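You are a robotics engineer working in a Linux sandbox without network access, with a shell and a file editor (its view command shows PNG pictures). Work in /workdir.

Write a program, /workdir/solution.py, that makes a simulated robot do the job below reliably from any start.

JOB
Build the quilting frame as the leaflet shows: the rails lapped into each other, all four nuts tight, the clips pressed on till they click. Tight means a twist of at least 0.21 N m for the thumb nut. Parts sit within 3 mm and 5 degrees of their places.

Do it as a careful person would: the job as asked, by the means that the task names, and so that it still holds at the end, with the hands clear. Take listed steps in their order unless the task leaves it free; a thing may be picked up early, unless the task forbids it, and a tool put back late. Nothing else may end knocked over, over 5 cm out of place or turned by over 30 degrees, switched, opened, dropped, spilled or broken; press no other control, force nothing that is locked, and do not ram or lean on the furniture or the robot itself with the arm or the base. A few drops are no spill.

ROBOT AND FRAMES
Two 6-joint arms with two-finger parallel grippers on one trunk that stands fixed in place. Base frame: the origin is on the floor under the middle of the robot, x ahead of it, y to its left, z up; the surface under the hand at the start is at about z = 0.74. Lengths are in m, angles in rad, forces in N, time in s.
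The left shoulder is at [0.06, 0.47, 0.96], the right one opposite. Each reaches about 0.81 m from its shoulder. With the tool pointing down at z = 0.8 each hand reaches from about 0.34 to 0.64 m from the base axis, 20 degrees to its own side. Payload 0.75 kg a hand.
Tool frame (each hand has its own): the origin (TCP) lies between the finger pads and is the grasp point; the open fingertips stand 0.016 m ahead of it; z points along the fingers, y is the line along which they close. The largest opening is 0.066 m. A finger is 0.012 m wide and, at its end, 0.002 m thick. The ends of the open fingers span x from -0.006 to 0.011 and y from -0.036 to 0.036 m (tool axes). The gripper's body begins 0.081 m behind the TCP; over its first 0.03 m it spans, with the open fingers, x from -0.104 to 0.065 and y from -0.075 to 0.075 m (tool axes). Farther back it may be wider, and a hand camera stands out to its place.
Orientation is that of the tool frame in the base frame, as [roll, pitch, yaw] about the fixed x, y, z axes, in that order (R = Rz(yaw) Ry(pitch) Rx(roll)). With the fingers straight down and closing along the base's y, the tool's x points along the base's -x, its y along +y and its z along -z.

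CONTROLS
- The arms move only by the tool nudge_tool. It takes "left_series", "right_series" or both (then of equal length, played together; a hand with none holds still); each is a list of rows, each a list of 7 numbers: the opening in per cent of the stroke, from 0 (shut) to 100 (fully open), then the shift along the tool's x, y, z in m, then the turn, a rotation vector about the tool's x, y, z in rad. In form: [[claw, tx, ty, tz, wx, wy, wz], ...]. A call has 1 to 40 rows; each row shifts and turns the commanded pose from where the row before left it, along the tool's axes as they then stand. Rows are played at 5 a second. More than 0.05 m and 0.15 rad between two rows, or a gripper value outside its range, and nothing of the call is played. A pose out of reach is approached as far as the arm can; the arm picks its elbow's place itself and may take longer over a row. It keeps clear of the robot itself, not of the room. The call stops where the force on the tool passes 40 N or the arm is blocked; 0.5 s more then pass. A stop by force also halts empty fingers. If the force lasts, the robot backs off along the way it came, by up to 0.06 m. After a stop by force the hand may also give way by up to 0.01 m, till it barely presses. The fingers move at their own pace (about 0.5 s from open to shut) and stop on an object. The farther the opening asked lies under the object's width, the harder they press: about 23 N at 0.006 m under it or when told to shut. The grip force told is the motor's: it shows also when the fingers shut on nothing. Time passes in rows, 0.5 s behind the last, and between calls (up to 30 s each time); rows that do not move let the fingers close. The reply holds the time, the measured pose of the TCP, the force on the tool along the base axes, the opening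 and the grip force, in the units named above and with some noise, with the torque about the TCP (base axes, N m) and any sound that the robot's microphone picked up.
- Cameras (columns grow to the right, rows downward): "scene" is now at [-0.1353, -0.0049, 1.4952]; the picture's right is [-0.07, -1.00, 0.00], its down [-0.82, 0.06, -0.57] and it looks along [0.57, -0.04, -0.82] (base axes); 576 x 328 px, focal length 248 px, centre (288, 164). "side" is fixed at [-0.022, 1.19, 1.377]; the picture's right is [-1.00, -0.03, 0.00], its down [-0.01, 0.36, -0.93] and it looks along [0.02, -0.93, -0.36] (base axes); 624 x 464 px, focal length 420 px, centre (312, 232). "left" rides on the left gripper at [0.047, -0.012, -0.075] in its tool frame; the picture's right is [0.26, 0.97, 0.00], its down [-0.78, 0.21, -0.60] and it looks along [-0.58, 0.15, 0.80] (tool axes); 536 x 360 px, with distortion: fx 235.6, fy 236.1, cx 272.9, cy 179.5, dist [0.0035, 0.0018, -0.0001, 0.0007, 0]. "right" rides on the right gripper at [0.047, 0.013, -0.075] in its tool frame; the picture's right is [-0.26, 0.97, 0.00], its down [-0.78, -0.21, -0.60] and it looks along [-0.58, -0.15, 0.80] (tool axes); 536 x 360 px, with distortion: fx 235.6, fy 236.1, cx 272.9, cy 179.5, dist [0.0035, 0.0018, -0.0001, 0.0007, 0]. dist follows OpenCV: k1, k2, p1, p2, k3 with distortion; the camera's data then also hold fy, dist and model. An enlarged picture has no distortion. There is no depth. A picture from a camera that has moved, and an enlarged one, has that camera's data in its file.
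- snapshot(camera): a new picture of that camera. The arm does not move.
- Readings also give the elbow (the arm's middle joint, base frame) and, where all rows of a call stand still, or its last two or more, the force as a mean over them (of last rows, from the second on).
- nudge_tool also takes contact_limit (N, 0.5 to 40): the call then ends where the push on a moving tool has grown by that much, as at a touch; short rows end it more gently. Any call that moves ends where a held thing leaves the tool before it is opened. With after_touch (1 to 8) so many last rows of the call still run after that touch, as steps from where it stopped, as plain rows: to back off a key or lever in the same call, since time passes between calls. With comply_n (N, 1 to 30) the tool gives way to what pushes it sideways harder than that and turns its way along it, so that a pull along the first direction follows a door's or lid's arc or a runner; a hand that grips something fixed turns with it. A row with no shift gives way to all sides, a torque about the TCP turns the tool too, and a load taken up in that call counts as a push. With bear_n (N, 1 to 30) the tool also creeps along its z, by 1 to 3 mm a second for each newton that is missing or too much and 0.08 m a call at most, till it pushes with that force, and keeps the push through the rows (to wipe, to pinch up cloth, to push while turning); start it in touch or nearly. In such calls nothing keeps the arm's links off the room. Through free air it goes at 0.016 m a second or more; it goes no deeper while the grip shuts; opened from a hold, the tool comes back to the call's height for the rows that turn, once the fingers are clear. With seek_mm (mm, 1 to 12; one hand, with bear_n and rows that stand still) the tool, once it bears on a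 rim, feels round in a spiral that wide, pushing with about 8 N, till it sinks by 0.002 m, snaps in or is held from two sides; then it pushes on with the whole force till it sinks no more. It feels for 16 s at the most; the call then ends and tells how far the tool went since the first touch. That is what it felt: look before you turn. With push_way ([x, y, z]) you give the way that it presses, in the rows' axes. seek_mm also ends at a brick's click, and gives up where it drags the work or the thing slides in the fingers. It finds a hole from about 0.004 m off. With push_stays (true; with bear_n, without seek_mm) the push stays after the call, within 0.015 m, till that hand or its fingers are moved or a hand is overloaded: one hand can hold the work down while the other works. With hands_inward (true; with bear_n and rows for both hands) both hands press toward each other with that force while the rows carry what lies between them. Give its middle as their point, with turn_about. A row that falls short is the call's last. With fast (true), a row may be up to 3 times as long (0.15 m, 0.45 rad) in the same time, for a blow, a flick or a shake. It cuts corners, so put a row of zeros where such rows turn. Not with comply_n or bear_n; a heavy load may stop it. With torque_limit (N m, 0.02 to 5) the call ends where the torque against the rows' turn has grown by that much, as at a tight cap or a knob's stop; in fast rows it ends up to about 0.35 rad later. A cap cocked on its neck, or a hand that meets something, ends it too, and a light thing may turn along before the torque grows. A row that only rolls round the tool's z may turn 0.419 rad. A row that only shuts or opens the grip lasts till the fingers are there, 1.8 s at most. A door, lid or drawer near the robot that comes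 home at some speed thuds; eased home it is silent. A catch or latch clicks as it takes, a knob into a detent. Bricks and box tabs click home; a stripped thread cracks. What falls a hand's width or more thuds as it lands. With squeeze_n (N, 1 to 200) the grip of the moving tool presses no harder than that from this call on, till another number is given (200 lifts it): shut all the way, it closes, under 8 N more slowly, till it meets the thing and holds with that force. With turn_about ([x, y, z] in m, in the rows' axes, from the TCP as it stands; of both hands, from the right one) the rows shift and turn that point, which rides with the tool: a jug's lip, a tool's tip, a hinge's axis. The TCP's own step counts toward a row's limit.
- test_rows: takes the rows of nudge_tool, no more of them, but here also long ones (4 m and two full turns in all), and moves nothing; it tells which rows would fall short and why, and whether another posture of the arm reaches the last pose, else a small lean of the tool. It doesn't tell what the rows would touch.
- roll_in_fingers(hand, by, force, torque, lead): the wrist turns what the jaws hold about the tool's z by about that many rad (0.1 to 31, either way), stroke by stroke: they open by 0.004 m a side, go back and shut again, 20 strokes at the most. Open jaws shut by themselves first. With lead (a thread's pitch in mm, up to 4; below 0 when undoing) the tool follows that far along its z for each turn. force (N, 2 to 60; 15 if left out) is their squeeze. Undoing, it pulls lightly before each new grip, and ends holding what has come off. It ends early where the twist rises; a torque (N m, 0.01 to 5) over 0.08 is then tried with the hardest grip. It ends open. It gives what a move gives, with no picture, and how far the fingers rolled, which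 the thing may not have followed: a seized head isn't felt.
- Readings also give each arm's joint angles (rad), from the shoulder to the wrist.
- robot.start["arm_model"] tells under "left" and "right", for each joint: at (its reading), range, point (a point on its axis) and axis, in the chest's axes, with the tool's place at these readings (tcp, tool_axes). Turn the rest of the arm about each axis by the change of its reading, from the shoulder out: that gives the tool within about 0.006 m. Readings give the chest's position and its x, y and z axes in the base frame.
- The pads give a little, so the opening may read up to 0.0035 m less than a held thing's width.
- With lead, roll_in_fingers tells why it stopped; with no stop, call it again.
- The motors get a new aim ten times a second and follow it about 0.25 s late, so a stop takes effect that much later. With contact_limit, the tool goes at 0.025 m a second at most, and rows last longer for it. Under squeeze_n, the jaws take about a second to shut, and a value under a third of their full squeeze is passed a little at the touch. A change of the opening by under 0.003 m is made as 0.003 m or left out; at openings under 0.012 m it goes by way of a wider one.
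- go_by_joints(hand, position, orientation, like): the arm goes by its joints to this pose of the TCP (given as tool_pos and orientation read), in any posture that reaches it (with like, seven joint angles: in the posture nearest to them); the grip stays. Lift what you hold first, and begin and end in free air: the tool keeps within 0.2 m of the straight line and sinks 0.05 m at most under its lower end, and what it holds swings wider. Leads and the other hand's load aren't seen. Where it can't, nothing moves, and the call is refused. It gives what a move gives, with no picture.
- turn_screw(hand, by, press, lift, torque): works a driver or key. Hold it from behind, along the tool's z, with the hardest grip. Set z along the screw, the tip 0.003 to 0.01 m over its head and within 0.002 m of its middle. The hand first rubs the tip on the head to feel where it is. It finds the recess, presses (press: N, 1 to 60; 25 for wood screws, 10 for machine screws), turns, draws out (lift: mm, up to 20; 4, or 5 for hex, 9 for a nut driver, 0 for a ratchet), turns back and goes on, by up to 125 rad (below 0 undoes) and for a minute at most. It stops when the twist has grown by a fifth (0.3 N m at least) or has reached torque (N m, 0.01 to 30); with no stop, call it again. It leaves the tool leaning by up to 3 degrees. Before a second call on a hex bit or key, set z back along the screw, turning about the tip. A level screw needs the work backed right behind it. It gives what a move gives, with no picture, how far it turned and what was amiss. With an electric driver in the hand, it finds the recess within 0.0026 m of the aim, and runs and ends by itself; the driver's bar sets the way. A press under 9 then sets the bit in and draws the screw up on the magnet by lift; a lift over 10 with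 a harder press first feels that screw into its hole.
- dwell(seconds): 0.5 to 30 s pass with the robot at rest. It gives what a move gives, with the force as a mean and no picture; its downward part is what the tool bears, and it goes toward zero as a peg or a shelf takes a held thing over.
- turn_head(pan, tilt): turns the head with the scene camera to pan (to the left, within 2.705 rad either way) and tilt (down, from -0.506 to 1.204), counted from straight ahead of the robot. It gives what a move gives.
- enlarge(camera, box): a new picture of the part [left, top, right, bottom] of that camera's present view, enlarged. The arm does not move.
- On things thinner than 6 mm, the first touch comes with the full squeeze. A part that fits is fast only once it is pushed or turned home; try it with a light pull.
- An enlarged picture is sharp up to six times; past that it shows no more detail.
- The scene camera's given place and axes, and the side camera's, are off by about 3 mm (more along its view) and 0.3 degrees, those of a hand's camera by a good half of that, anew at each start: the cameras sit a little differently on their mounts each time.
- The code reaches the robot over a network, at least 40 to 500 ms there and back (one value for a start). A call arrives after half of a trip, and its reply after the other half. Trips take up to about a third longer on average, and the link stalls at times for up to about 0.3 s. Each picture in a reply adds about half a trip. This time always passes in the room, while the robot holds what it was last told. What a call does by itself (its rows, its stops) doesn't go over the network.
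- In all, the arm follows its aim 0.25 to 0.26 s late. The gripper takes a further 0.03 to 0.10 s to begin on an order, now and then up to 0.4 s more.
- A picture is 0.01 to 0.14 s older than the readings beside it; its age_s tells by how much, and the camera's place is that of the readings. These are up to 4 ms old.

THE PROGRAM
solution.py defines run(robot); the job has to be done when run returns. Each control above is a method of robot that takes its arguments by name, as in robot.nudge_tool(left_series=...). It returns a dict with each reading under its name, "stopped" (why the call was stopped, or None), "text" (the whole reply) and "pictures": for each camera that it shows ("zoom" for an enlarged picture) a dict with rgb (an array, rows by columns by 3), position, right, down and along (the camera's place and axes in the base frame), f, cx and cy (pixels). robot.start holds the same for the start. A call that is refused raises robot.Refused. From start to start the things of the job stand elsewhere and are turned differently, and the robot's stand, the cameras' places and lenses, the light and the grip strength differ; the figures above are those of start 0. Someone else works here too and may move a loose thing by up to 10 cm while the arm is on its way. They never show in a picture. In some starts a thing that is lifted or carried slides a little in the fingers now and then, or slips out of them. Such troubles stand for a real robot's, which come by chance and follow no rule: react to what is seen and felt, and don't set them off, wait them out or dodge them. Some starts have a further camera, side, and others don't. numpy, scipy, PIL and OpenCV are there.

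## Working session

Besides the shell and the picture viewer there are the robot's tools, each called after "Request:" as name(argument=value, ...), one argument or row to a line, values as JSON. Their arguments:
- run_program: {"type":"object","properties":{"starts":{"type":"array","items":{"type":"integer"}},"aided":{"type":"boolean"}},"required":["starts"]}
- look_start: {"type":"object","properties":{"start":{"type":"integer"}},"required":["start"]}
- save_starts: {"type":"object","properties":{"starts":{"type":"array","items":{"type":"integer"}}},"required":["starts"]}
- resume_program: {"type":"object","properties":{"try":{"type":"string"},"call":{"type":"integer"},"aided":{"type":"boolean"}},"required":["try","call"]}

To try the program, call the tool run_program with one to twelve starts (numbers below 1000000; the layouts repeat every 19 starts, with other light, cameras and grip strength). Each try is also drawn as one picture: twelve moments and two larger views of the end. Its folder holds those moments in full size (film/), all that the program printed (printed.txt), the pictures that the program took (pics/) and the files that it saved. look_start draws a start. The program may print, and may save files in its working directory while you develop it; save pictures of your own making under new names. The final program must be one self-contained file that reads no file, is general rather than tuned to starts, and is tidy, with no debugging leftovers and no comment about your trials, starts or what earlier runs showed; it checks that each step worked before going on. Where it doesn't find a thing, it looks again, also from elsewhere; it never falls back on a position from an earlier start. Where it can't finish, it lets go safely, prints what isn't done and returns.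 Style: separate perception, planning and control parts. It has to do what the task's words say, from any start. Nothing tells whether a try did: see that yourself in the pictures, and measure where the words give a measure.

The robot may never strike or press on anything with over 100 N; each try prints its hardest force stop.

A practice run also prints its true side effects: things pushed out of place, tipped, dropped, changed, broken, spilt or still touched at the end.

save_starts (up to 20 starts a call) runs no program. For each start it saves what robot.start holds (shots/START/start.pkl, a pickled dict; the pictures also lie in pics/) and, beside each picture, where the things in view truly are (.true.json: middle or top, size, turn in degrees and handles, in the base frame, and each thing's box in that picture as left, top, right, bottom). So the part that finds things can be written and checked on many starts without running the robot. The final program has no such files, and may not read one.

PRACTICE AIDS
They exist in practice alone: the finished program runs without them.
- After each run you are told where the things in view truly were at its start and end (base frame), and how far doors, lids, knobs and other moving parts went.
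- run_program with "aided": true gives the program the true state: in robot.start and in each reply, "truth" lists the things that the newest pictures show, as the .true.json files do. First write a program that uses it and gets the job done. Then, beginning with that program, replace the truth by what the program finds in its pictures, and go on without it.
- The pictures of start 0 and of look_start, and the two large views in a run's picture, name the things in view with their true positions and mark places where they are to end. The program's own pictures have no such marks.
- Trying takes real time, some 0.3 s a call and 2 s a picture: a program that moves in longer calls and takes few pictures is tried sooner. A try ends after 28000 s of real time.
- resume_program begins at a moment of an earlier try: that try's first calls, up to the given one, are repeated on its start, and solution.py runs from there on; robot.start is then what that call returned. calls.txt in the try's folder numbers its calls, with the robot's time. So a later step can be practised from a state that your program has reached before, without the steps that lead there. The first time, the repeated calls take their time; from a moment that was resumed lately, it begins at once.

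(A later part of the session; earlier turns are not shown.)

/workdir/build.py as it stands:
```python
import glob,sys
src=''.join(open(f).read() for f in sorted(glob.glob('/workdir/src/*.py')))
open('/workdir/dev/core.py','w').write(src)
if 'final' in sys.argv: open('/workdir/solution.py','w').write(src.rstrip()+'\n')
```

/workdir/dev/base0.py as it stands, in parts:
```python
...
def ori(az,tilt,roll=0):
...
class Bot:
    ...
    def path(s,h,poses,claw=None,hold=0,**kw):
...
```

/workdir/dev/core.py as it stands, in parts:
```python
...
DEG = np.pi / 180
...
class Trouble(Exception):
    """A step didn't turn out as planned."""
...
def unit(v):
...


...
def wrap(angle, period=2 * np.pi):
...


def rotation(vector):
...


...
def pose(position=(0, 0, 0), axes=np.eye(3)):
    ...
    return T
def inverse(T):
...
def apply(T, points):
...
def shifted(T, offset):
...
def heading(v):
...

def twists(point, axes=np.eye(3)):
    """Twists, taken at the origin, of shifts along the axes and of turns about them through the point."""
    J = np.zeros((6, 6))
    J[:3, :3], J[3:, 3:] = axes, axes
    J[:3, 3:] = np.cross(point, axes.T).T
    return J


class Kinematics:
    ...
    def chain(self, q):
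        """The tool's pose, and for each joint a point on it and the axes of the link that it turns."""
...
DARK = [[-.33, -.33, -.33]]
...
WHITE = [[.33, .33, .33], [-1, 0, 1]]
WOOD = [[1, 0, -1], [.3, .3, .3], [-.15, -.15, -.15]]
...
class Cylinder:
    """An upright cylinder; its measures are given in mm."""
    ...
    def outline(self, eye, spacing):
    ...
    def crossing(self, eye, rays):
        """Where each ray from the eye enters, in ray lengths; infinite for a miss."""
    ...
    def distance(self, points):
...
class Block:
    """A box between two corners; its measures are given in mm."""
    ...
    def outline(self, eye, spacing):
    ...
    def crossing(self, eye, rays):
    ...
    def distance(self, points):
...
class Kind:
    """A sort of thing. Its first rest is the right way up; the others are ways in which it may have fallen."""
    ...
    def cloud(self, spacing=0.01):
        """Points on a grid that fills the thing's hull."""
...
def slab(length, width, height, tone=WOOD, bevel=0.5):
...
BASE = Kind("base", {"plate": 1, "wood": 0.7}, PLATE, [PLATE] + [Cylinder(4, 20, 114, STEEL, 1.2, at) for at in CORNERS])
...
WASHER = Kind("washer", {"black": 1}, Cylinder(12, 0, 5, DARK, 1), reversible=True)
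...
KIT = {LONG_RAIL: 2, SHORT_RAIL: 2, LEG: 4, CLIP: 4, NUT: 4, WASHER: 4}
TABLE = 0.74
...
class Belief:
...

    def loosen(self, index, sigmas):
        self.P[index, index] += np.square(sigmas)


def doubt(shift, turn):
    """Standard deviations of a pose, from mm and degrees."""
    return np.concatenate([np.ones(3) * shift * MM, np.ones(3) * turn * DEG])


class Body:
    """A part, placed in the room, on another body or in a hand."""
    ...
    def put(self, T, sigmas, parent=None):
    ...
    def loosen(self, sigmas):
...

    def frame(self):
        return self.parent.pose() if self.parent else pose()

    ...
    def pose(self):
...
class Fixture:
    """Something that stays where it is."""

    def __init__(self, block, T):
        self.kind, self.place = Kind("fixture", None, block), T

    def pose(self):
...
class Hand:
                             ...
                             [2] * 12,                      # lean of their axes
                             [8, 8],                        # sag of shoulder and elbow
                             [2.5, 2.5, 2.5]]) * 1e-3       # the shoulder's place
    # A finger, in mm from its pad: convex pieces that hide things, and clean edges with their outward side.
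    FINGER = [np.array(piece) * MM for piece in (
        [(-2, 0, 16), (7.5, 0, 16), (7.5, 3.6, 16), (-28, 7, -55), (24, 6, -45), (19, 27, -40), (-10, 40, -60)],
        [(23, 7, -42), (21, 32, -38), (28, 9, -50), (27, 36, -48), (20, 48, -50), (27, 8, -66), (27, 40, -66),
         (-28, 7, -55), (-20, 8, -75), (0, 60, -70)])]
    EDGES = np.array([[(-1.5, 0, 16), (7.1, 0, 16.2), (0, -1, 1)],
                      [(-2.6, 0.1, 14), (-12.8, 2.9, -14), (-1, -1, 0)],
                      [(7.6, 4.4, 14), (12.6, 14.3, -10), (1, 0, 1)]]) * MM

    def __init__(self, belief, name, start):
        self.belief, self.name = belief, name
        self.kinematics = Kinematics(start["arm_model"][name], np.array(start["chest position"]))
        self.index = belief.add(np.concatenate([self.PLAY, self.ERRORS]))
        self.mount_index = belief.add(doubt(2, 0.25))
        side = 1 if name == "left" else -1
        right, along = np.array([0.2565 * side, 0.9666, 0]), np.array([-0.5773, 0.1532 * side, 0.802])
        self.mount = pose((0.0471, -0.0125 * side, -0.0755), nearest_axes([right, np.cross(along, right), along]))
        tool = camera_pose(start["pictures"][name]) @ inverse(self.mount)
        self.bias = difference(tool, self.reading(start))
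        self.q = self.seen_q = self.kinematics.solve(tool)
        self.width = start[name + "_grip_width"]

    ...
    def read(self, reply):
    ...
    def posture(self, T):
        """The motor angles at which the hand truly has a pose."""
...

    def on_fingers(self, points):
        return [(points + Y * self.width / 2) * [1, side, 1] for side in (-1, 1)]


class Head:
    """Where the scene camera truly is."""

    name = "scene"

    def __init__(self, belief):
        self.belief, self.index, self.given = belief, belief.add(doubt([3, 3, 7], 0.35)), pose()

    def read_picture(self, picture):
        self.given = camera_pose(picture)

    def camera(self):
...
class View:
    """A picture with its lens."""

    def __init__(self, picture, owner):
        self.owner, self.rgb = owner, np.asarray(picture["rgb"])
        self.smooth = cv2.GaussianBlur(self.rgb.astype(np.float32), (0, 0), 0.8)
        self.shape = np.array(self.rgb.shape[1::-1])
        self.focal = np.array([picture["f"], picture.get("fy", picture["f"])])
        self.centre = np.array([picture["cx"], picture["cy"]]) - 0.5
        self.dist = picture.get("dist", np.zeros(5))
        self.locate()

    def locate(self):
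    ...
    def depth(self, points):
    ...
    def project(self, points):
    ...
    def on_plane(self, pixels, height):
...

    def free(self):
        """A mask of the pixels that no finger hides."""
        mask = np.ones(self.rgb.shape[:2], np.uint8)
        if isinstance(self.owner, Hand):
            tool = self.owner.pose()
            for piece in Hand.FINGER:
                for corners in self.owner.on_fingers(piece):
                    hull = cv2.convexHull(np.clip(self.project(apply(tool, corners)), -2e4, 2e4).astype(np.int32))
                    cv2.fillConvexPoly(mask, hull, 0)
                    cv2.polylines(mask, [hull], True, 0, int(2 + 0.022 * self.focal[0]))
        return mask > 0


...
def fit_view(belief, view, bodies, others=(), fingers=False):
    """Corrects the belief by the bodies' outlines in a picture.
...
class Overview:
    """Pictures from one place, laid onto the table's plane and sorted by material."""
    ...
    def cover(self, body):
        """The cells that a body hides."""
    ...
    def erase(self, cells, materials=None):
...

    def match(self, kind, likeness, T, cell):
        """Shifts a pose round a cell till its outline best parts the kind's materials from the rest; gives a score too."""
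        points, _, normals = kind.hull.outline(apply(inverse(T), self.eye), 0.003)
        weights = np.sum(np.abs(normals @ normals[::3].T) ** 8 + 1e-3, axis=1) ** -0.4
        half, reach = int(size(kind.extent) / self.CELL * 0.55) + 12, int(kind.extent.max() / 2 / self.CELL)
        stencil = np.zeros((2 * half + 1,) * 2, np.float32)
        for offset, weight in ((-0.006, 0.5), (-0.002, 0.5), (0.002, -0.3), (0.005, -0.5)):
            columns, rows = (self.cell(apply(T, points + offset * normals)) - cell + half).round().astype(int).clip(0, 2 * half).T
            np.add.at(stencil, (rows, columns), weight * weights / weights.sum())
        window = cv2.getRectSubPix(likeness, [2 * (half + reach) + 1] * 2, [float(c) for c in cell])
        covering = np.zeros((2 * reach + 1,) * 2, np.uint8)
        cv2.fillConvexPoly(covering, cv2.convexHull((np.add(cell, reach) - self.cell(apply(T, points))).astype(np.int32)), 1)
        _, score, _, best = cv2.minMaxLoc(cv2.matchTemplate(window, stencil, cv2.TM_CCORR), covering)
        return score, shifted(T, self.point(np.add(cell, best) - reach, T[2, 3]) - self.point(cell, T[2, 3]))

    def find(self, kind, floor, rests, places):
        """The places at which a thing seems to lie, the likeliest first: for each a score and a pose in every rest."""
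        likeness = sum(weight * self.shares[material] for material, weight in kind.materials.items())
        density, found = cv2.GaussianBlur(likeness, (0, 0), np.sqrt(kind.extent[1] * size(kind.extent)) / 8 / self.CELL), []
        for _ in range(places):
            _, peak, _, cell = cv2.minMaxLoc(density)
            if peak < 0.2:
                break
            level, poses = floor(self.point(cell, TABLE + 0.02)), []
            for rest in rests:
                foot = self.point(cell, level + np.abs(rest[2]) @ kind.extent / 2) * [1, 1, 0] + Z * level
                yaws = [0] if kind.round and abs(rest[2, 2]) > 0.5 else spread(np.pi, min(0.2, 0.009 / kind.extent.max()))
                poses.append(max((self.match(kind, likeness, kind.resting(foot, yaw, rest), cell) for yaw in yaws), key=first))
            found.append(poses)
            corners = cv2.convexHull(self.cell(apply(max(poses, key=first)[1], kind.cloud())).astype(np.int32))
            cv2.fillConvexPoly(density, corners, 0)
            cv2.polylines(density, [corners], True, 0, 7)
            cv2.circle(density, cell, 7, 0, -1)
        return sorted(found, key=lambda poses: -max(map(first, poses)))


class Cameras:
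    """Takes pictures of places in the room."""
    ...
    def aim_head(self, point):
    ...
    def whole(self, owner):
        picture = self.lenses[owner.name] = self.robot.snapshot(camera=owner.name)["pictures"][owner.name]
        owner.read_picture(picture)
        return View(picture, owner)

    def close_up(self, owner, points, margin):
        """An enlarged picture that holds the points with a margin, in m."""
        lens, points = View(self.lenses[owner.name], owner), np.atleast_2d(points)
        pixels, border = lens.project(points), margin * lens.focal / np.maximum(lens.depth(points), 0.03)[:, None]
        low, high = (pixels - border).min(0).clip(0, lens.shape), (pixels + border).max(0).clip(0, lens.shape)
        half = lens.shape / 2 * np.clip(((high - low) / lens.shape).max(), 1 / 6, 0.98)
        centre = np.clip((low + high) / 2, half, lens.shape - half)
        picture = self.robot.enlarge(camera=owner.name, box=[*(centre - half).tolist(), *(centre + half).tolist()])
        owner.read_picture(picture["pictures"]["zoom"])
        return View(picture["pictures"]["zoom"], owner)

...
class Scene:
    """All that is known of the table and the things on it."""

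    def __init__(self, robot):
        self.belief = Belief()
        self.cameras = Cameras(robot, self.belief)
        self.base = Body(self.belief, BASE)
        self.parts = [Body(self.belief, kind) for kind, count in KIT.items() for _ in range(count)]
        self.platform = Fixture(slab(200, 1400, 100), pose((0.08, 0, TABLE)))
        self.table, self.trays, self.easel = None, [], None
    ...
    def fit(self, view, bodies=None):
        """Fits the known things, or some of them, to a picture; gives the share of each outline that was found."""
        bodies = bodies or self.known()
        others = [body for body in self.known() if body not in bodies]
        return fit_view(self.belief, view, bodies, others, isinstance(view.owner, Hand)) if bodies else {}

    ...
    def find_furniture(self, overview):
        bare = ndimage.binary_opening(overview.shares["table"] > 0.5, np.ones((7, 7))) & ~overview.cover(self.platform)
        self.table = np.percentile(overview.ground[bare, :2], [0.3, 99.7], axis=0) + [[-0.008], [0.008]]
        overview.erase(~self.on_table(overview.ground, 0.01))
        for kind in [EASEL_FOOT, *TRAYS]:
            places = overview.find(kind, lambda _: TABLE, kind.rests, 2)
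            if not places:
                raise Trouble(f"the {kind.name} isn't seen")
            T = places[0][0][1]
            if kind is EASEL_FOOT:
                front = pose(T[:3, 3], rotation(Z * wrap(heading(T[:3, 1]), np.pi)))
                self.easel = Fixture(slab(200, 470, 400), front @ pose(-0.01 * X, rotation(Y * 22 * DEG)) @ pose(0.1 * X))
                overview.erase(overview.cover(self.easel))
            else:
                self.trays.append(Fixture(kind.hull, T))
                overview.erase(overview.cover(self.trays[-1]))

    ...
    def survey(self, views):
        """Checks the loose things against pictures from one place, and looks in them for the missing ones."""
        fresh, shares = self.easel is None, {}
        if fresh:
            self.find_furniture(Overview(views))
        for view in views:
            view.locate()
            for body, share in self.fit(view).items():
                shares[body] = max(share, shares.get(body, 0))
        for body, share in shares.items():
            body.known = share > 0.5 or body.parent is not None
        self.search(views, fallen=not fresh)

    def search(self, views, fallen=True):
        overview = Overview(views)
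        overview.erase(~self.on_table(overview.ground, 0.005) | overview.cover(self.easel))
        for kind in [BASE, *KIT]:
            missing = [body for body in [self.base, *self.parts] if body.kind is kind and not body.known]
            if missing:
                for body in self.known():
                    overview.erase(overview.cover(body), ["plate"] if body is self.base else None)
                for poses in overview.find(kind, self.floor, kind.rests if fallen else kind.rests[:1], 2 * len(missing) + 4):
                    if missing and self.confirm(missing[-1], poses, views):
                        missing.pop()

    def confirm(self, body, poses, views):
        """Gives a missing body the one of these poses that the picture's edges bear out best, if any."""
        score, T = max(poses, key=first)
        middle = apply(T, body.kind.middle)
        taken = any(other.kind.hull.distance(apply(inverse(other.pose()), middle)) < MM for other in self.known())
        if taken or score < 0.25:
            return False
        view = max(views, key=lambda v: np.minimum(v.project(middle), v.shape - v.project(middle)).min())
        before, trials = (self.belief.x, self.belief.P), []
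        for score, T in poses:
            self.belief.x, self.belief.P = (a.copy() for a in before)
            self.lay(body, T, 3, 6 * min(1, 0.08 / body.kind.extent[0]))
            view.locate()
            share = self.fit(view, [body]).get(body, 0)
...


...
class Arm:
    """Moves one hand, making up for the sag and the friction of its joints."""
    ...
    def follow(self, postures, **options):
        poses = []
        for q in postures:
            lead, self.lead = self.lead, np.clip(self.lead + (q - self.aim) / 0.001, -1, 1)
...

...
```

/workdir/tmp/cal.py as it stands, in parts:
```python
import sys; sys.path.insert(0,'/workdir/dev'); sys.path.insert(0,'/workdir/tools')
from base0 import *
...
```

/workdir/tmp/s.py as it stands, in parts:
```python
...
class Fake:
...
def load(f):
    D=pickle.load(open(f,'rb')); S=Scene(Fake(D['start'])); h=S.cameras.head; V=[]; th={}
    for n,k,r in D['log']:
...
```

View /workdir/tmp/a.png

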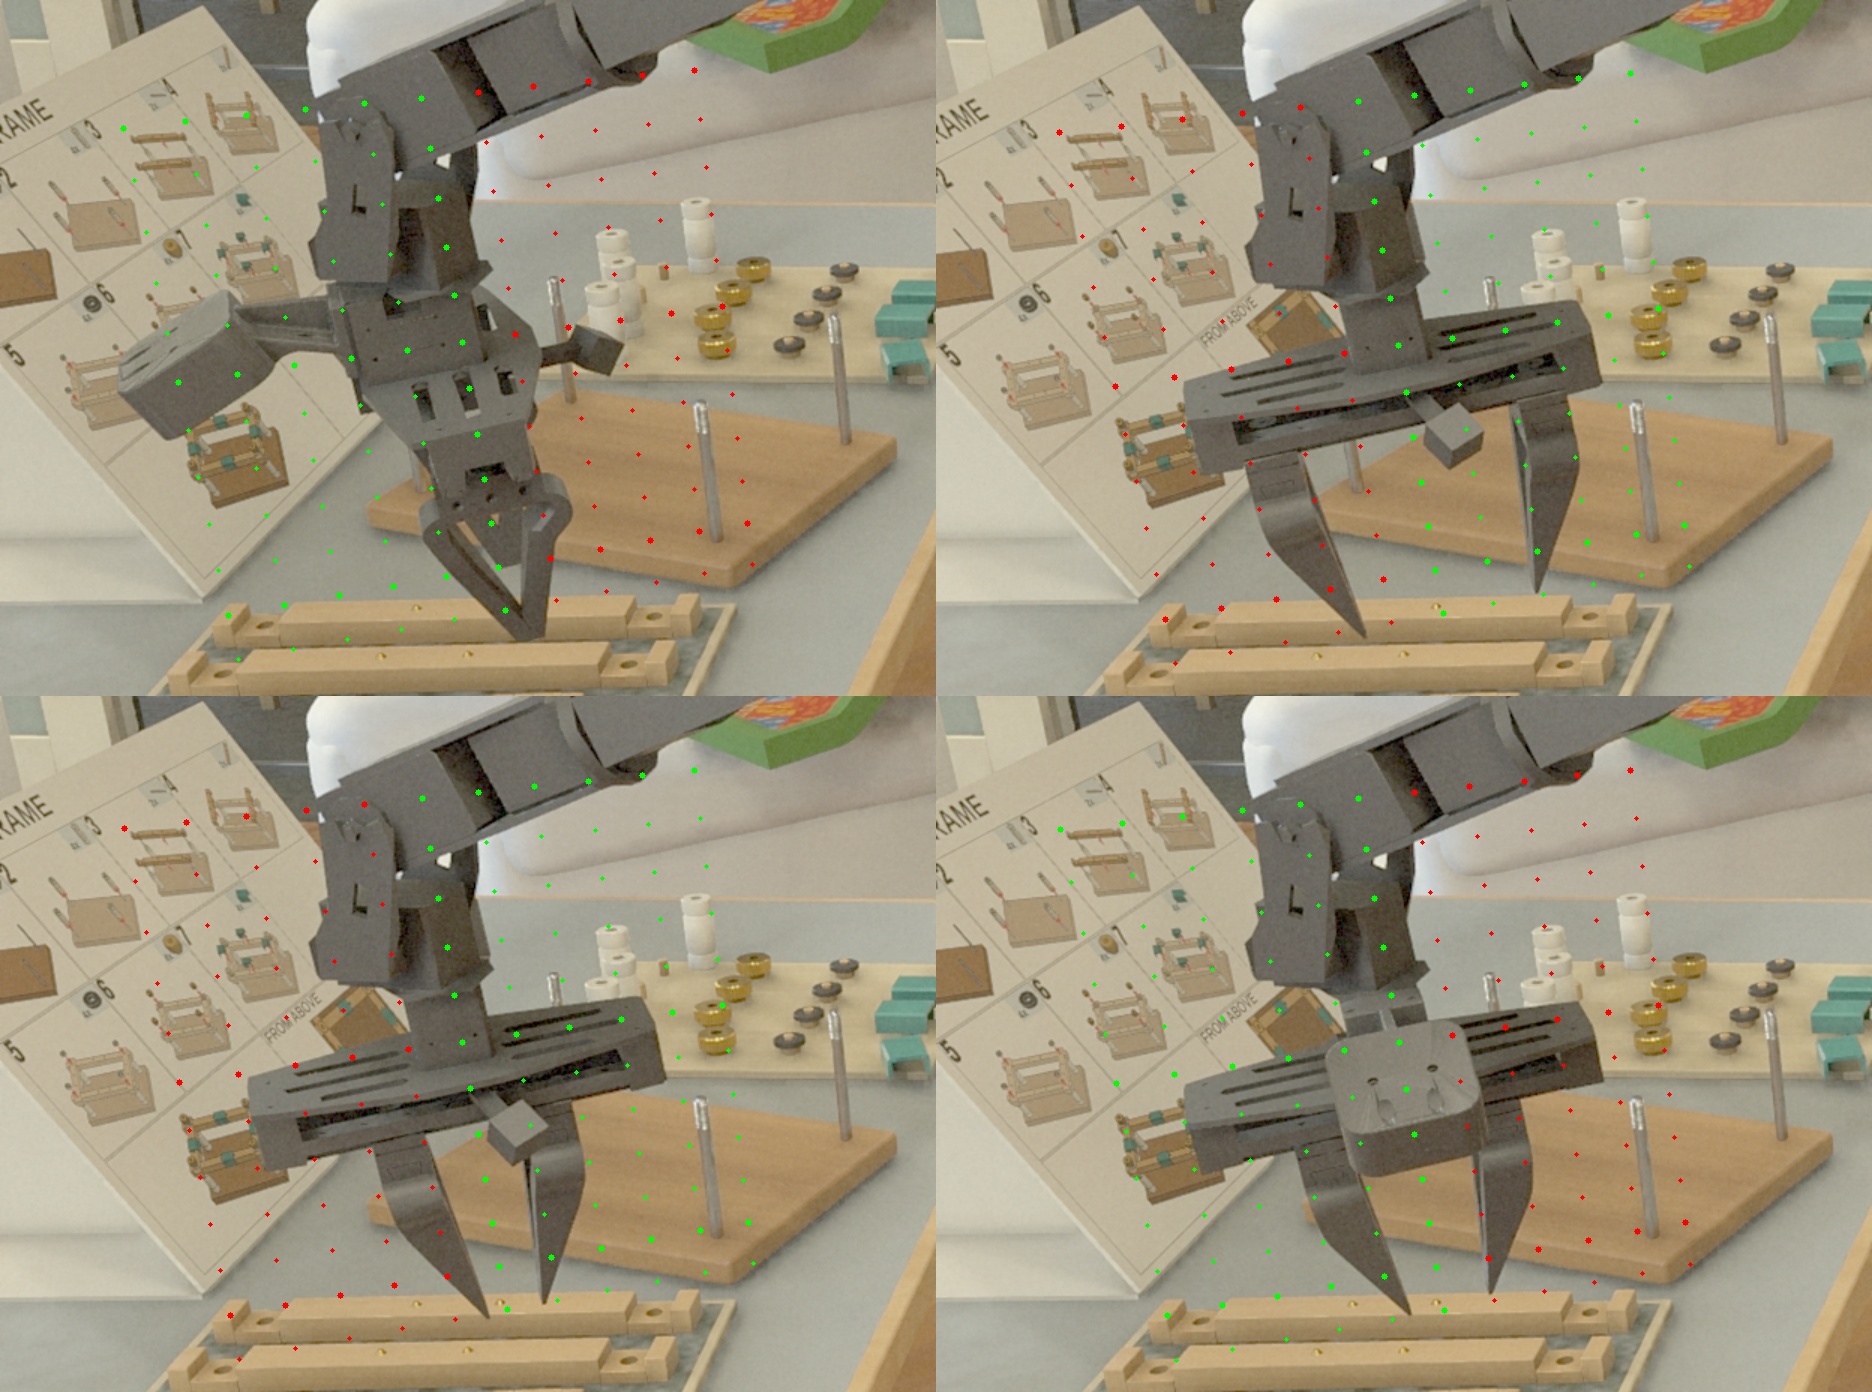

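View /workdir/runs/018_start0/film.png

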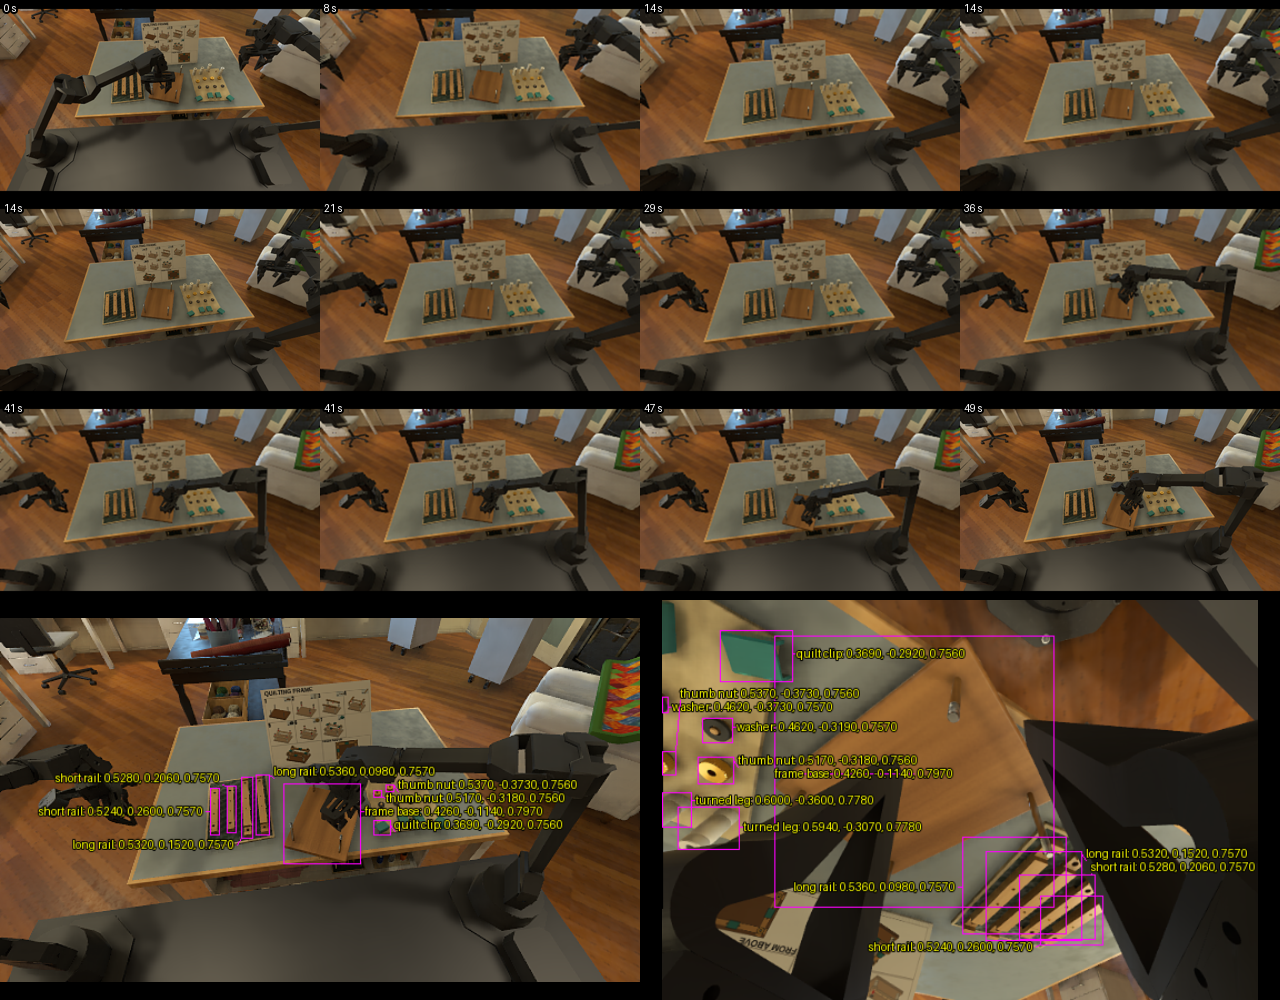

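```bash
cd /workdir
python3 - <<'E'
def sub(p,*pairs):
    s=open(p).read()
    for a,b in zip(pairs[::2],pairs[1::2]):
        assert s.count(a)==1,(p,a,s.count(a)); s=s.replace(a,b)
    open(p,'w').write(s)
import inspect
open('tools/ed.py','w').write('''def sub(p,*pairs):
    import glob
    p=glob.glob(f'/workdir/src/{p}*')[0] if '/' not in p else p
    s=open(p).read()
    for a,b in zip(pairs[::2],pairs[1::2]):
        if '...<>...' in a:
            h,t=a.split('...<>...'); assert s.count(h)==1,(p,h,s.count(h)); i=s.index(h); j=s.index(t,i+len(h)) if t else len(s); s=s[:i]+b+s[j:]
        else:
            assert s.count(a)==1,(p,a,s.count(a)); s=s.replace(a,b)
    open(p,'w').write(s)
''')
E
cat > /tmp/e.py <<'E'
import sys; sys.path.insert(0,'/workdir/tools')
from ed import sub
sub('20_','TRAYS = [...<>...KIT =','''TRAY = slab(300, 230, 8)
PARTS_TRAY = Kind("parts tray", {"tray": 1, "white": 0.5, "teal": 0.4, "brass": 0.4}, TRAY,
                  [TRAY] + [Cylinder(4, 8, 24, WOOD, at=(x, y)) for x in (-37.5, 112.5) for y in (-81, -27, 27, 81)])
RAIL_TRAY = Kind("rail tray", {"felt": 1, "wood": 0.2}, slab(286, 206, 8), [slab(300, 220, 8)])
PLATFORM = Kind("platform", None, slab(200, 1400, 100))
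EASEL = Kind("easel", None, Block((0, 200), (-235, 235), (0, 400), WHITE))
''')
sub('30_','''    def __init__(self, block, T):
        self.kind, self.place = Kind("fixture", None, block), T
''','''    def __init__(self, kind, T):
        self.kind, self.place = kind, T
''',
'''    EDGES = np''','''    EDGES = np''',
'''    def __init__(self, belief, name, start):''','''    HOUSING = [Block((-20, 22), (-75, 75), (-108, -81), DARK), Block((22, 64), (-20, 20), (-98, -70), DARK),
               Block((-104, -35), (-23, 23), (-135, -88), DARK), Block((-38, 38), (-38, 38), (-220, -115), DARK)]

    def __init__(self, belief, name, start):''',
'''    def on_fingers(self, points):
        return [(points + Y * self.width / 2) * [1, side, 1] for side in (-1, 1)]
''','''    def on_fingers(self, points):
        return on_fingers(points, self.width)

    def pieces(self, whole):
        """The corners of the convex pieces of the fingers, or of the whole arm."""
        pieces = [corners for piece in self.FINGER for corners in self.on_fingers(piece)]
        pieces += [box_corners(block.low, block.high) for block in self.HOUSING if whole]
        tool, joints = self.pose(), self.kinematics.chain(self.q)[1]
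        links = [np.vstack([box_corners(end - 0.04, end + 0.04) for end in joints[k:k + 2]]) for k in (1, 2) if whole]
        return [apply(tool, corners) for corners in pieces] + links


def on_fingers(points, opening):
    return [(points + Y * opening / 2) * [1, side, 1] for side in (-1, 1)]
''',
'''    def __init__(self, picture, owner):
        self.owner, self.rgb = owner, np.asarray(picture["rgb"])''','''    def __init__(self, picture, owner, hands=()):
        self.owner, self.rgb = owner, np.asarray(picture["rgb"])
        self.hands = [owner] if isinstance(owner, Hand) else hands''',
'''    def on_plane(...<>...''','''    def free(self):
        """A mask of the pixels that the robot doesn't hide."""
        mask = np.ones(self.rgb.shape[:2], np.uint8)
        for hand in self.hands:
            for corners in hand.pieces(hand is not self.owner):
                hull = cv2.convexHull(np.clip(self.project(corners), -2e4, 2e4).astype(np.int32))
                cv2.fillConvexPoly(mask, hull, 0)
                cv2.polylines(mask, [hull], True, 0, int(2 + 0.002 * self.focal[0] / max(0.09, self.depth(corners).min())))
        return mask > 0
''')
sub('00_','def twists(','''def box_corners(low, high):
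    return np.array(list(itertools.product(*zip(low, high))))


def twists(''')
sub('38_','def find(self, kind, floor, rests, places)','def find(self, kind, rests, places)',
'''            level, poses = floor(self.point(cell, TABLE + 0.02)), []
''','''            poses = []
''','self.point(cell, level + np.abs(rest[2]) @ kind.extent / 2) * [1, 1, 0] + Z * level','self.point(cell, TABLE + np.abs(rest[2]) @ kind.extent / 2) * [1, 1, 0] + Z * TABLE',
'    def match(self','''    def find_easel(self):
        """The pose of the leaflet's easel, from the near edge of the largest white patch."""
        white = cv2.morphologyEx((self.shares["white"] > 0.5).astype(np.uint8), cv2.MORPH_CLOSE, np.ones((5, 5)))
        outlines, _ = cv2.findContours(cv2.morphologyEx(white, cv2.MORPH_OPEN, np.ones((7, 23))), cv2.RETR_EXTERNAL,
                                       cv2.CHAIN_APPROX_SIMPLE)
        patches = [outline for outline in outlines if cv2.contourArea(outline) > 1200]
        if not patches:
            raise Trouble("the leaflet isn't seen")
        corners = self.point(cv2.approxPolyDP(cv2.convexHull(np.vstack(patches)), 2, True)[:, 0])
        a, b = max(zip(corners, np.roll(corners, 1, 0)), key=lambda ends: ends[0][1] - ends[1][1])
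        axes = rotation(Z * (heading(a - b) - np.pi / 2))
        foot = corners[(corners - a) @ axes[:, 0] < 0.06] @ axes
        return pose(axes @ [a @ axes[:, 0] - 0.005, (foot[:, 1].min() + foot[:, 1].max()) / 2, TABLE],
                    axes @ rotation(Y * 22 * DEG))

    def match(self''')
sub('40_','return View(picture, owner)','return View(picture, owner, list(self.hands.values()))','return View(picture["pictures"]["zoom"], owner)','return View(picture["pictures"]["zoom"], owner, list(self.hands.values()))')
sub('30_','''    def loosen(self, index, sigmas):
        self.P[index, index] += np.square(sigmas)
''','''    def loosen(self, index, sigmas):
        self.P[index, index] += np.square(sigmas)

    def save(self):
        return self.x.copy(), self.P.copy()

    def restore(self, saved):
        self.x, self.P = saved[0].copy(), saved[1].copy()
''')
E
python3 /tmp/e.py
cat > src/42_world.py <<'E'


class Scene:
    """All that is known of the table and the things on it."""

    def __init__(self):
        self.belief = Belief()
        self.base = Body(self.belief, BASE)
        self.parts = [Body(self.belief, kind) for kind, count in KIT.items() for _ in range(count)]
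        self.platform = Fixture(PLATFORM, pose((0.08, 0, TABLE)))
        self.table, self.trays, self.easel = None, [], None

    def known(self):
        return [body for body in [self.base, *self.parts] if body.known]

    def loose(self, kind=None):
        return [body for body in self.parts if body.known and body.parent is None and kind in (None, body.kind)]

    def things(self):
        return [*self.known(), *self.trays, self.platform, self.easel]

    def on_table(self, points, margin):
        return np.all((points[..., :2] > self.table[0] + margin) & (points[..., :2] < self.table[1] - margin), axis=-1)

    def floor(self, kind, T):
        """The lowest and the highest level of table, trays and base plate under and round a thing."""
        middle = apply(T, kind.middle)
        points = apply(T, kind.cloud())
        points += 0.004 * unit((points - middle) * [1, 1, 0])
        levels = np.full(len(points), TABLE)
        for thing in (self.trays + [self.base] * self.base.known) * (kind is not BASE):
            inside = thing.kind.solids[0].distance(apply(inverse(thing.pose()), points) * [1, 1, 0]) <= 0
            levels[inside] = TABLE + thing.kind.height
        return levels.min(), levels.max()

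    def lay(self, body, T, shift, turn, eye=None):
        """Notes that a body lies loose within mm and degrees of a pose, or of where that pose shows from an eye."""
        middle = apply(T, body.kind.middle)
        way = Z if eye is None else (eye - middle) / (eye - middle)[2]
        bottom = middle[2] - np.abs(T[2, :3]) @ body.kind.extent / 2
        low, high = self.floor(body.kind, shifted(T, way * (TABLE + 0.008 - bottom)))
        level, rise, tip = (high, 0.5, 0.3) if high == low else (0.3 * low + 0.7 * high, 4, 8)
        if body.kind is WASHER and eye is not None:     # it may sit on a peg's collar
            level, rise = level + 0.006, 3
        tips = tip * np.minimum(1, 0.04 / (np.abs(T[[1, 0], :3]) @ body.kind.extent))
        body.put(shifted(T, way * (level - bottom)), doubt([shift, shift, rise], [*tips, turn]))

    def fit(self, view, bodies=None):
        """Fits the known things, or some of them, to a picture; gives the share of each outline that was found."""
        view.locate()
        bodies = bodies or self.known()
        others = [body for body in self.known() if body not in bodies]
        return fit_view(self.belief, view, bodies, others, isinstance(view.owner, Hand)) if bodies else {}

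    def track(self, view, watched):
        """Like fit, but a watched body that isn't where it should be is sought in ever wider surroundings."""
        before = self.belief.save()
        shares, after = self.fit(view), self.belief.save()
        for body, scale in itertools.product(watched, (1, 3)):
            if shares.get(body, 1) < 0.7:
                self.belief.restore(before)
                body.loosen(scale * body.freedom())
                loosened, trial = self.belief.save(), self.fit(view)
                if trial.get(body, 0) > max(0.55, shares[body] + 0.15):
                    shares, before, after = trial, loosened, self.belief.save()
        self.belief.restore(after)
        return shares

    def find_furniture(self, overview):
        bare = ndimage.binary_opening(overview.shares["table"] > 0.5, np.ones((7, 7))) & ~overview.cover(self.platform)
        if not bare.any():
            raise Trouble("the table isn't seen")
        self.table = np.percentile(overview.ground[bare, :2], [0.3, 99.7], axis=0) + [[-0.008], [0.008]]
        overview.erase(~self.on_table(overview.ground, 0.01))
        furniture = [Fixture(EASEL, overview.find_easel())]
        for kind in (PARTS_TRAY, RAIL_TRAY):
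            overview.erase(overview.cover(furniture[-1]))
            places = overview.find(kind, kind.rests, 2)
            if not places:
                raise Trouble(f"the {kind.name} isn't seen")
            T = places[0][0][1]
            furniture.append(Fixture(kind, pose(T[:3, 3], rotation(Z * wrap(heading(T[:3, 0]), np.pi)))))
        self.easel, *self.trays = furniture

    def survey(self, views):
        """Checks the loose things against pictures from one place, and looks in them for the missing ones."""
        fresh, shares = self.easel is None, {}
        if fresh:
            self.find_furniture(Overview(views))
        for view in views:
            for body, share in self.fit(view).items():
                shares[body] = max(share, shares.get(body, 0))
        for body, share in shares.items():
            body.known = share > 0.55 or body.parent is not None
        self.search(views, fallen=not fresh)

    def search(self, views, fallen=True):
        """Looks for the missing things in pictures from one place."""
        overview = Overview(views)
        overview.erase(~self.on_table(overview.ground, 0.005))
        overview.erase(overview.cover(self.easel), [name for name in overview.shares if name != "plate"])
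        for kind in [BASE, *KIT]:
            missing = [body for body in [self.base, *self.parts] if body.kind is kind and not body.known]
            if missing:
                for body in self.known():
                    overview.erase(overview.cover(body), ["plate"] if self.base in (body, body.parent) and kind is BASE
                                   or body is self.base else None)
                places = overview.find(kind, kind.rests if fallen else kind.rests[:1], 2 * len(missing) + 4)
                for needed, poses in itertools.product((0.8, 0.55), places):
                    if missing and self.confirm(missing[-1], poses, views, needed):
                        missing.pop()

    def confirm(self, body, poses, views, needed):
        """Gives a missing body the one of these poses that the picture's edges bear out best, if any."""
        score, T = max(poses, key=first)
        middle = apply(T, body.kind.middle)
        view = max(views, key=lambda v: np.minimum(v.project(middle), v.shape - v.project(middle)).min())
        if score < 0.25 or any(other.covers(view.eye, middle) for other in self.loose()):
            return False
        before, former, trials = self.belief.save(), body.anchor, []
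        for score, T in poses:
            self.belief.restore(before)
            T = max(T @ body.kind.symmetries, key=lambda S: S[:3, 0] @ former[:3, 0]) if body is self.base else T
            self.lay(body, T, 3, 6 * min(1, 0.08 / body.kind.extent[0]), view.eye)
            share = self.fit(view, [body]).get(body, 0)
            trials.append((share + 0.3 * score + 0.05 * (T[2, 2] > 0.9), share, body.anchor, self.belief.save()))
        _, share, anchor, after = max(trials, key=first)
        body.known = share > needed
        body.anchor = anchor if body.known else former
        self.belief.restore(after if body.known else before)
        return body.known
E
cat > /tmp/e.py <<'E'
import sys; sys.path.insert(0,'/workdir/tools')
from ed import sub
sub('42_','''                for body in self.known():
                    overview.erase(overview.cover(body), ["plate"] if self.base in (body, body.parent) and kind is BASE
                                   or body is self.base else None)
''','''                for body in self.known() * (kind is not BASE):
                    overview.erase(overview.cover(body), ["plate"] if body is self.base else None)
''','''        overview.erase(~self.on_table(overview.ground, 0.005))
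        overview.erase(overview.cover(self.easel), [name for name in overview.shares if name != "plate"])
''','''        overview.erase(~self.on_table(overview.ground, 0.005) | overview.cover(self.easel))
''')
sub('30_','''    def frame(self):''','''    def freedom(self):
        """How it may move unnoticed: a held or mounted part in every way, a loose one along the table."""
        turn = 4 * min(1, 0.08 / self.kind.extent[0])
        return doubt(2.5, turn) if self.parent else doubt([3, 3, 0], [0, 0, turn])

    def covers(self, eye, point):
        """Whether it lies in the line of sight to a point, in front or behind."""
        eye, point = apply(inverse(self.pose()), [eye, point])
        return np.isfinite(self.kind.hull.crossing(eye, (point - eye)[None])[0])

    def frame(self):''')
sub('tmp/s.py',"S=Scene(Fake(D['start'])); h=S.cameras.head","S=Scene(); h=Head(S.belief)")
E
python3 /tmp/e.py; python3 build.py; rm -f tmp/a.png; python3 tmp/s.py 016
```

```text
runs/016_start1/log.pkl 7.9s 20 [ 0.22 -0.6   0.93  0.59] {'base': 3, 'rail': 5, 'leg': 51, 'washer': 2, 'nut': 2, 'clip': 3}
runs/016_start14/log.pkl 7.5s 17 [ 0.35 -0.69  0.93  0.49] {'base': 5, 'rail': 8, 'leg': 99, 'washer': 5, 'nut': 49, 'clip': 5}
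runs/016_start15/log.pkl 8.5s 20 [ 0.35 -0.7   0.93  0.49] {'base': 3, 'rail': 4, 'leg': 65, 'washer': 4, 'nut': 4, 'clip': 3}
runs/016_start16/log.pkl 7.4s 21 [ 0.3  -0.55  0.93  0.64] {'base': 4, 'rail': 9, 'leg': 8, 'washer': 6, 'nut': 6, 'clip': 7}
runs/016_start3/log.pkl 8.7s 21 [ 0.3  -0.65  0.92  0.53] {'base': 2, 'rail': 3, 'leg': 2, 'washer': 3, 'nut': 3, 'clip': 2}
runs/016_start4/log.pkl 7.6s 18 [ 0.35 -0.6   0.93  0.59] {'base': 1, 'rail': 2, 'leg': 99, 'washer': 3, 'nut': 66, 'clip': 3}
runs/016_start8/log.pkl 7.6s 21 [ 0.25 -0.56  0.93  0.63] {'base': 5, 'rail': 4, 'leg': 6, 'washer': 6, 'nut': 5, 'clip': 4}
```

View /workdir/tmp/a.png

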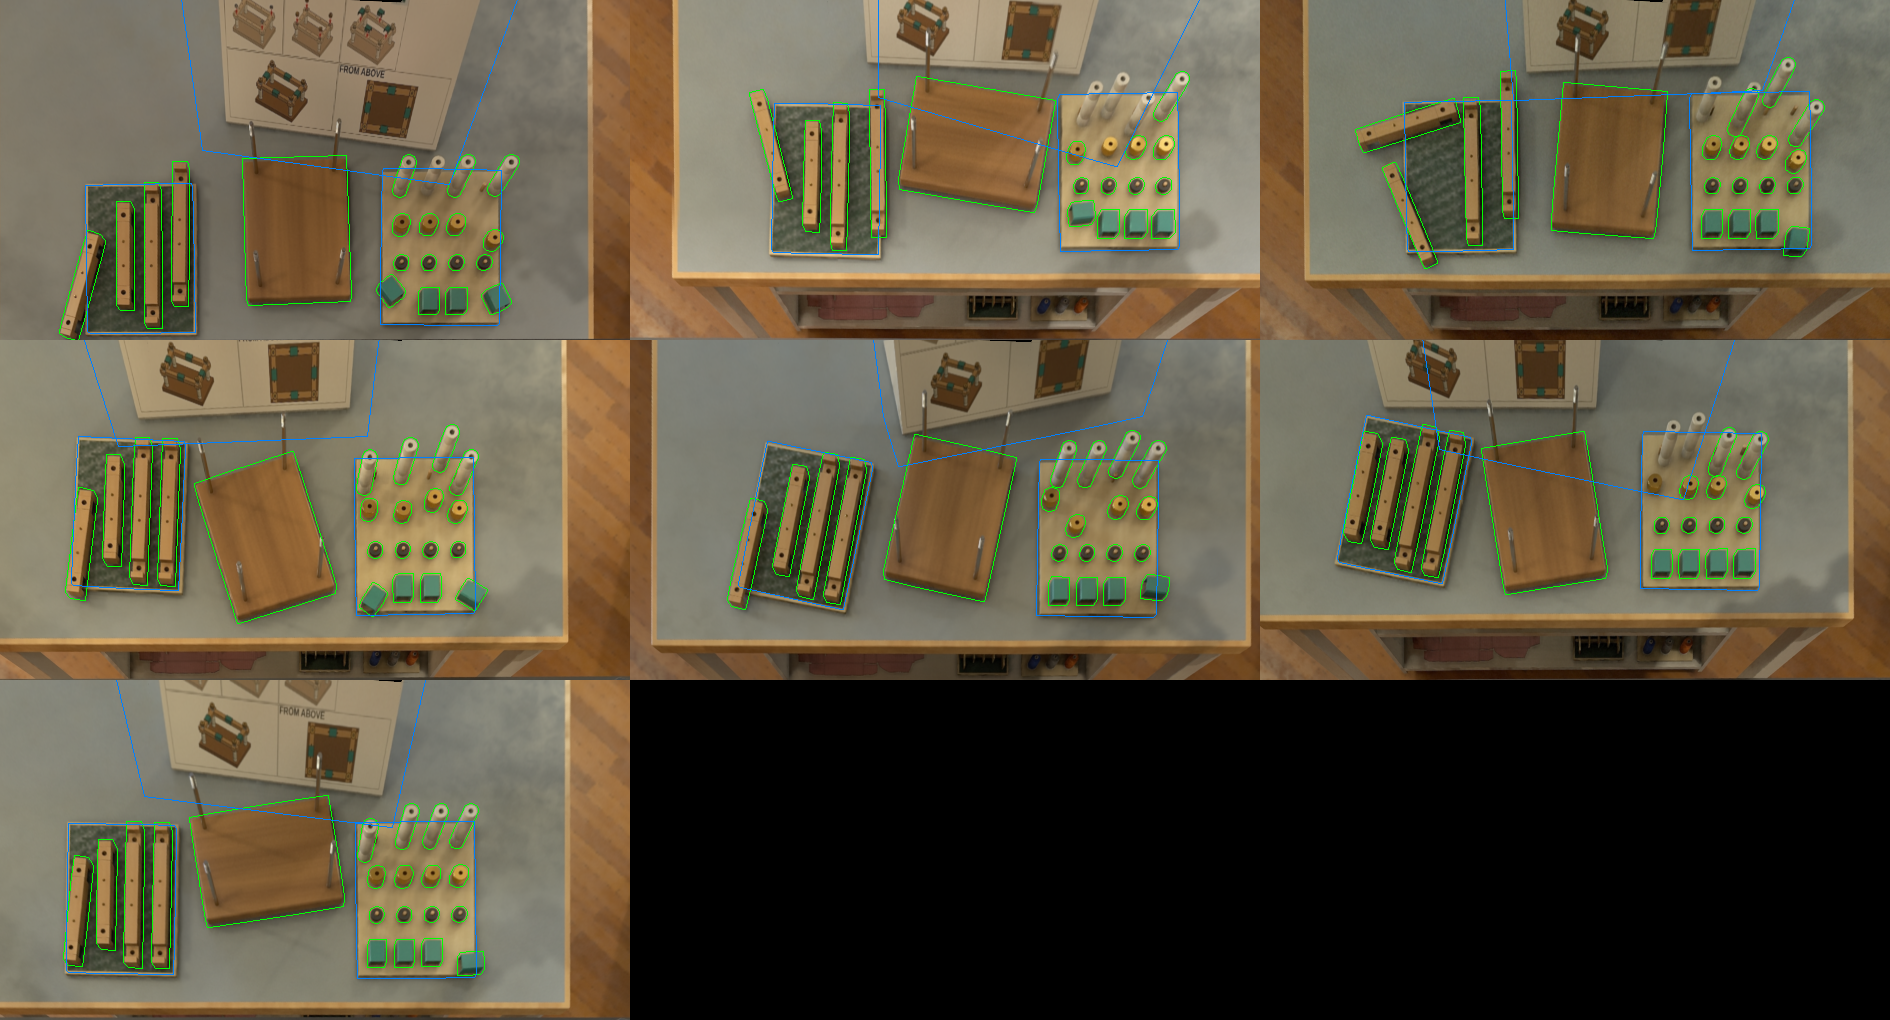

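```bash
cd /workdir && cat > /tmp/e.py <<'E'
import sys; sys.path.insert(0,'/workdir/tools')
from ed import sub
sub('20_','Block((0, 200), (-235, 235), (0, 400), WHITE)','slab(200, 450, 400)')
sub('38_','if cv2.contourArea(outline) > 1200]','if cv2.contourArea(outline) > 500 and outline[..., 1].min() < 20]',
'axes @ rotation(Y * 22 * DEG))','axes @ rotation(Y * 22 * DEG)) @ pose(X * EASEL.extent[0] / 2)')
E
python3 /tmp/e.py; python3 build.py; rm -f tmp/a.png; python3 tmp/s.py 016
cat > solution.py <<'E'
import sys; sys.path.insert(0,'/workdir/dev')
from lab import *
@harness
def run(robot):
    C=Cameras(robot,Belief())
    for n,sg in(('left',1),('right',-1)):
        a=Arm(robot,C.hands[n]); q=a.hand.posture(pose((.25,sg*.68,1.05),ori(sg*45,0))); a.follow([a.aim+(q-a.aim)*i/25 for i in range(1,26)])
    C.aim_head((.45,-.03,.74)); C.overview()
E
```

```text
runs/016_start1/log.pkl 9.0s 21 [ 0.22 -0.6   0.93  0.59] {'base': 3, 'rail': 5, 'leg': 7, 'washer': 2, 'nut': 2, 'clip': 3}
runs/016_start14/log.pkl 7.4s 21 [ 0.35 -0.69  0.93  0.49] {'base': 5, 'rail': 8, 'leg': 5, 'washer': 5, 'nut': 5, 'clip': 5}
runs/016_start15/log.pkl 8.2s 21 [ 0.35 -0.7   0.93  0.49] {'base': 3, 'rail': 4, 'leg': 8, 'washer': 4, 'nut': 4, 'clip': 3}
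runs/016_start16/log.pkl 8.1s 21 [ 0.3  -0.55  0.93  0.64] {'base': 5, 'rail': 9, 'leg': 8, 'washer': 6, 'nut': 6, 'clip': 7}
runs/016_start3/log.pkl 7.8s 21 [ 0.3  -0.65  0.92  0.53] {'base': 3, 'rail': 3, 'leg': 2, 'washer': 3, 'nut': 3, 'clip': 2}
runs/016_start4/log.pkl 8.3s 21 [ 0.35 -0.6   0.93  0.59] {'base': 1, 'rail': 2, 'leg': 3, 'washer': 3, 'nut': 3, 'clip': 3}
runs/016_start8/log.pkl 7.4s 21 [ 0.25 -0.56  0.93  0.63] {'base': 5, 'rail': 5, 'leg': 9, 'washer': 6, 'nut': 5, 'clip': 4}
```

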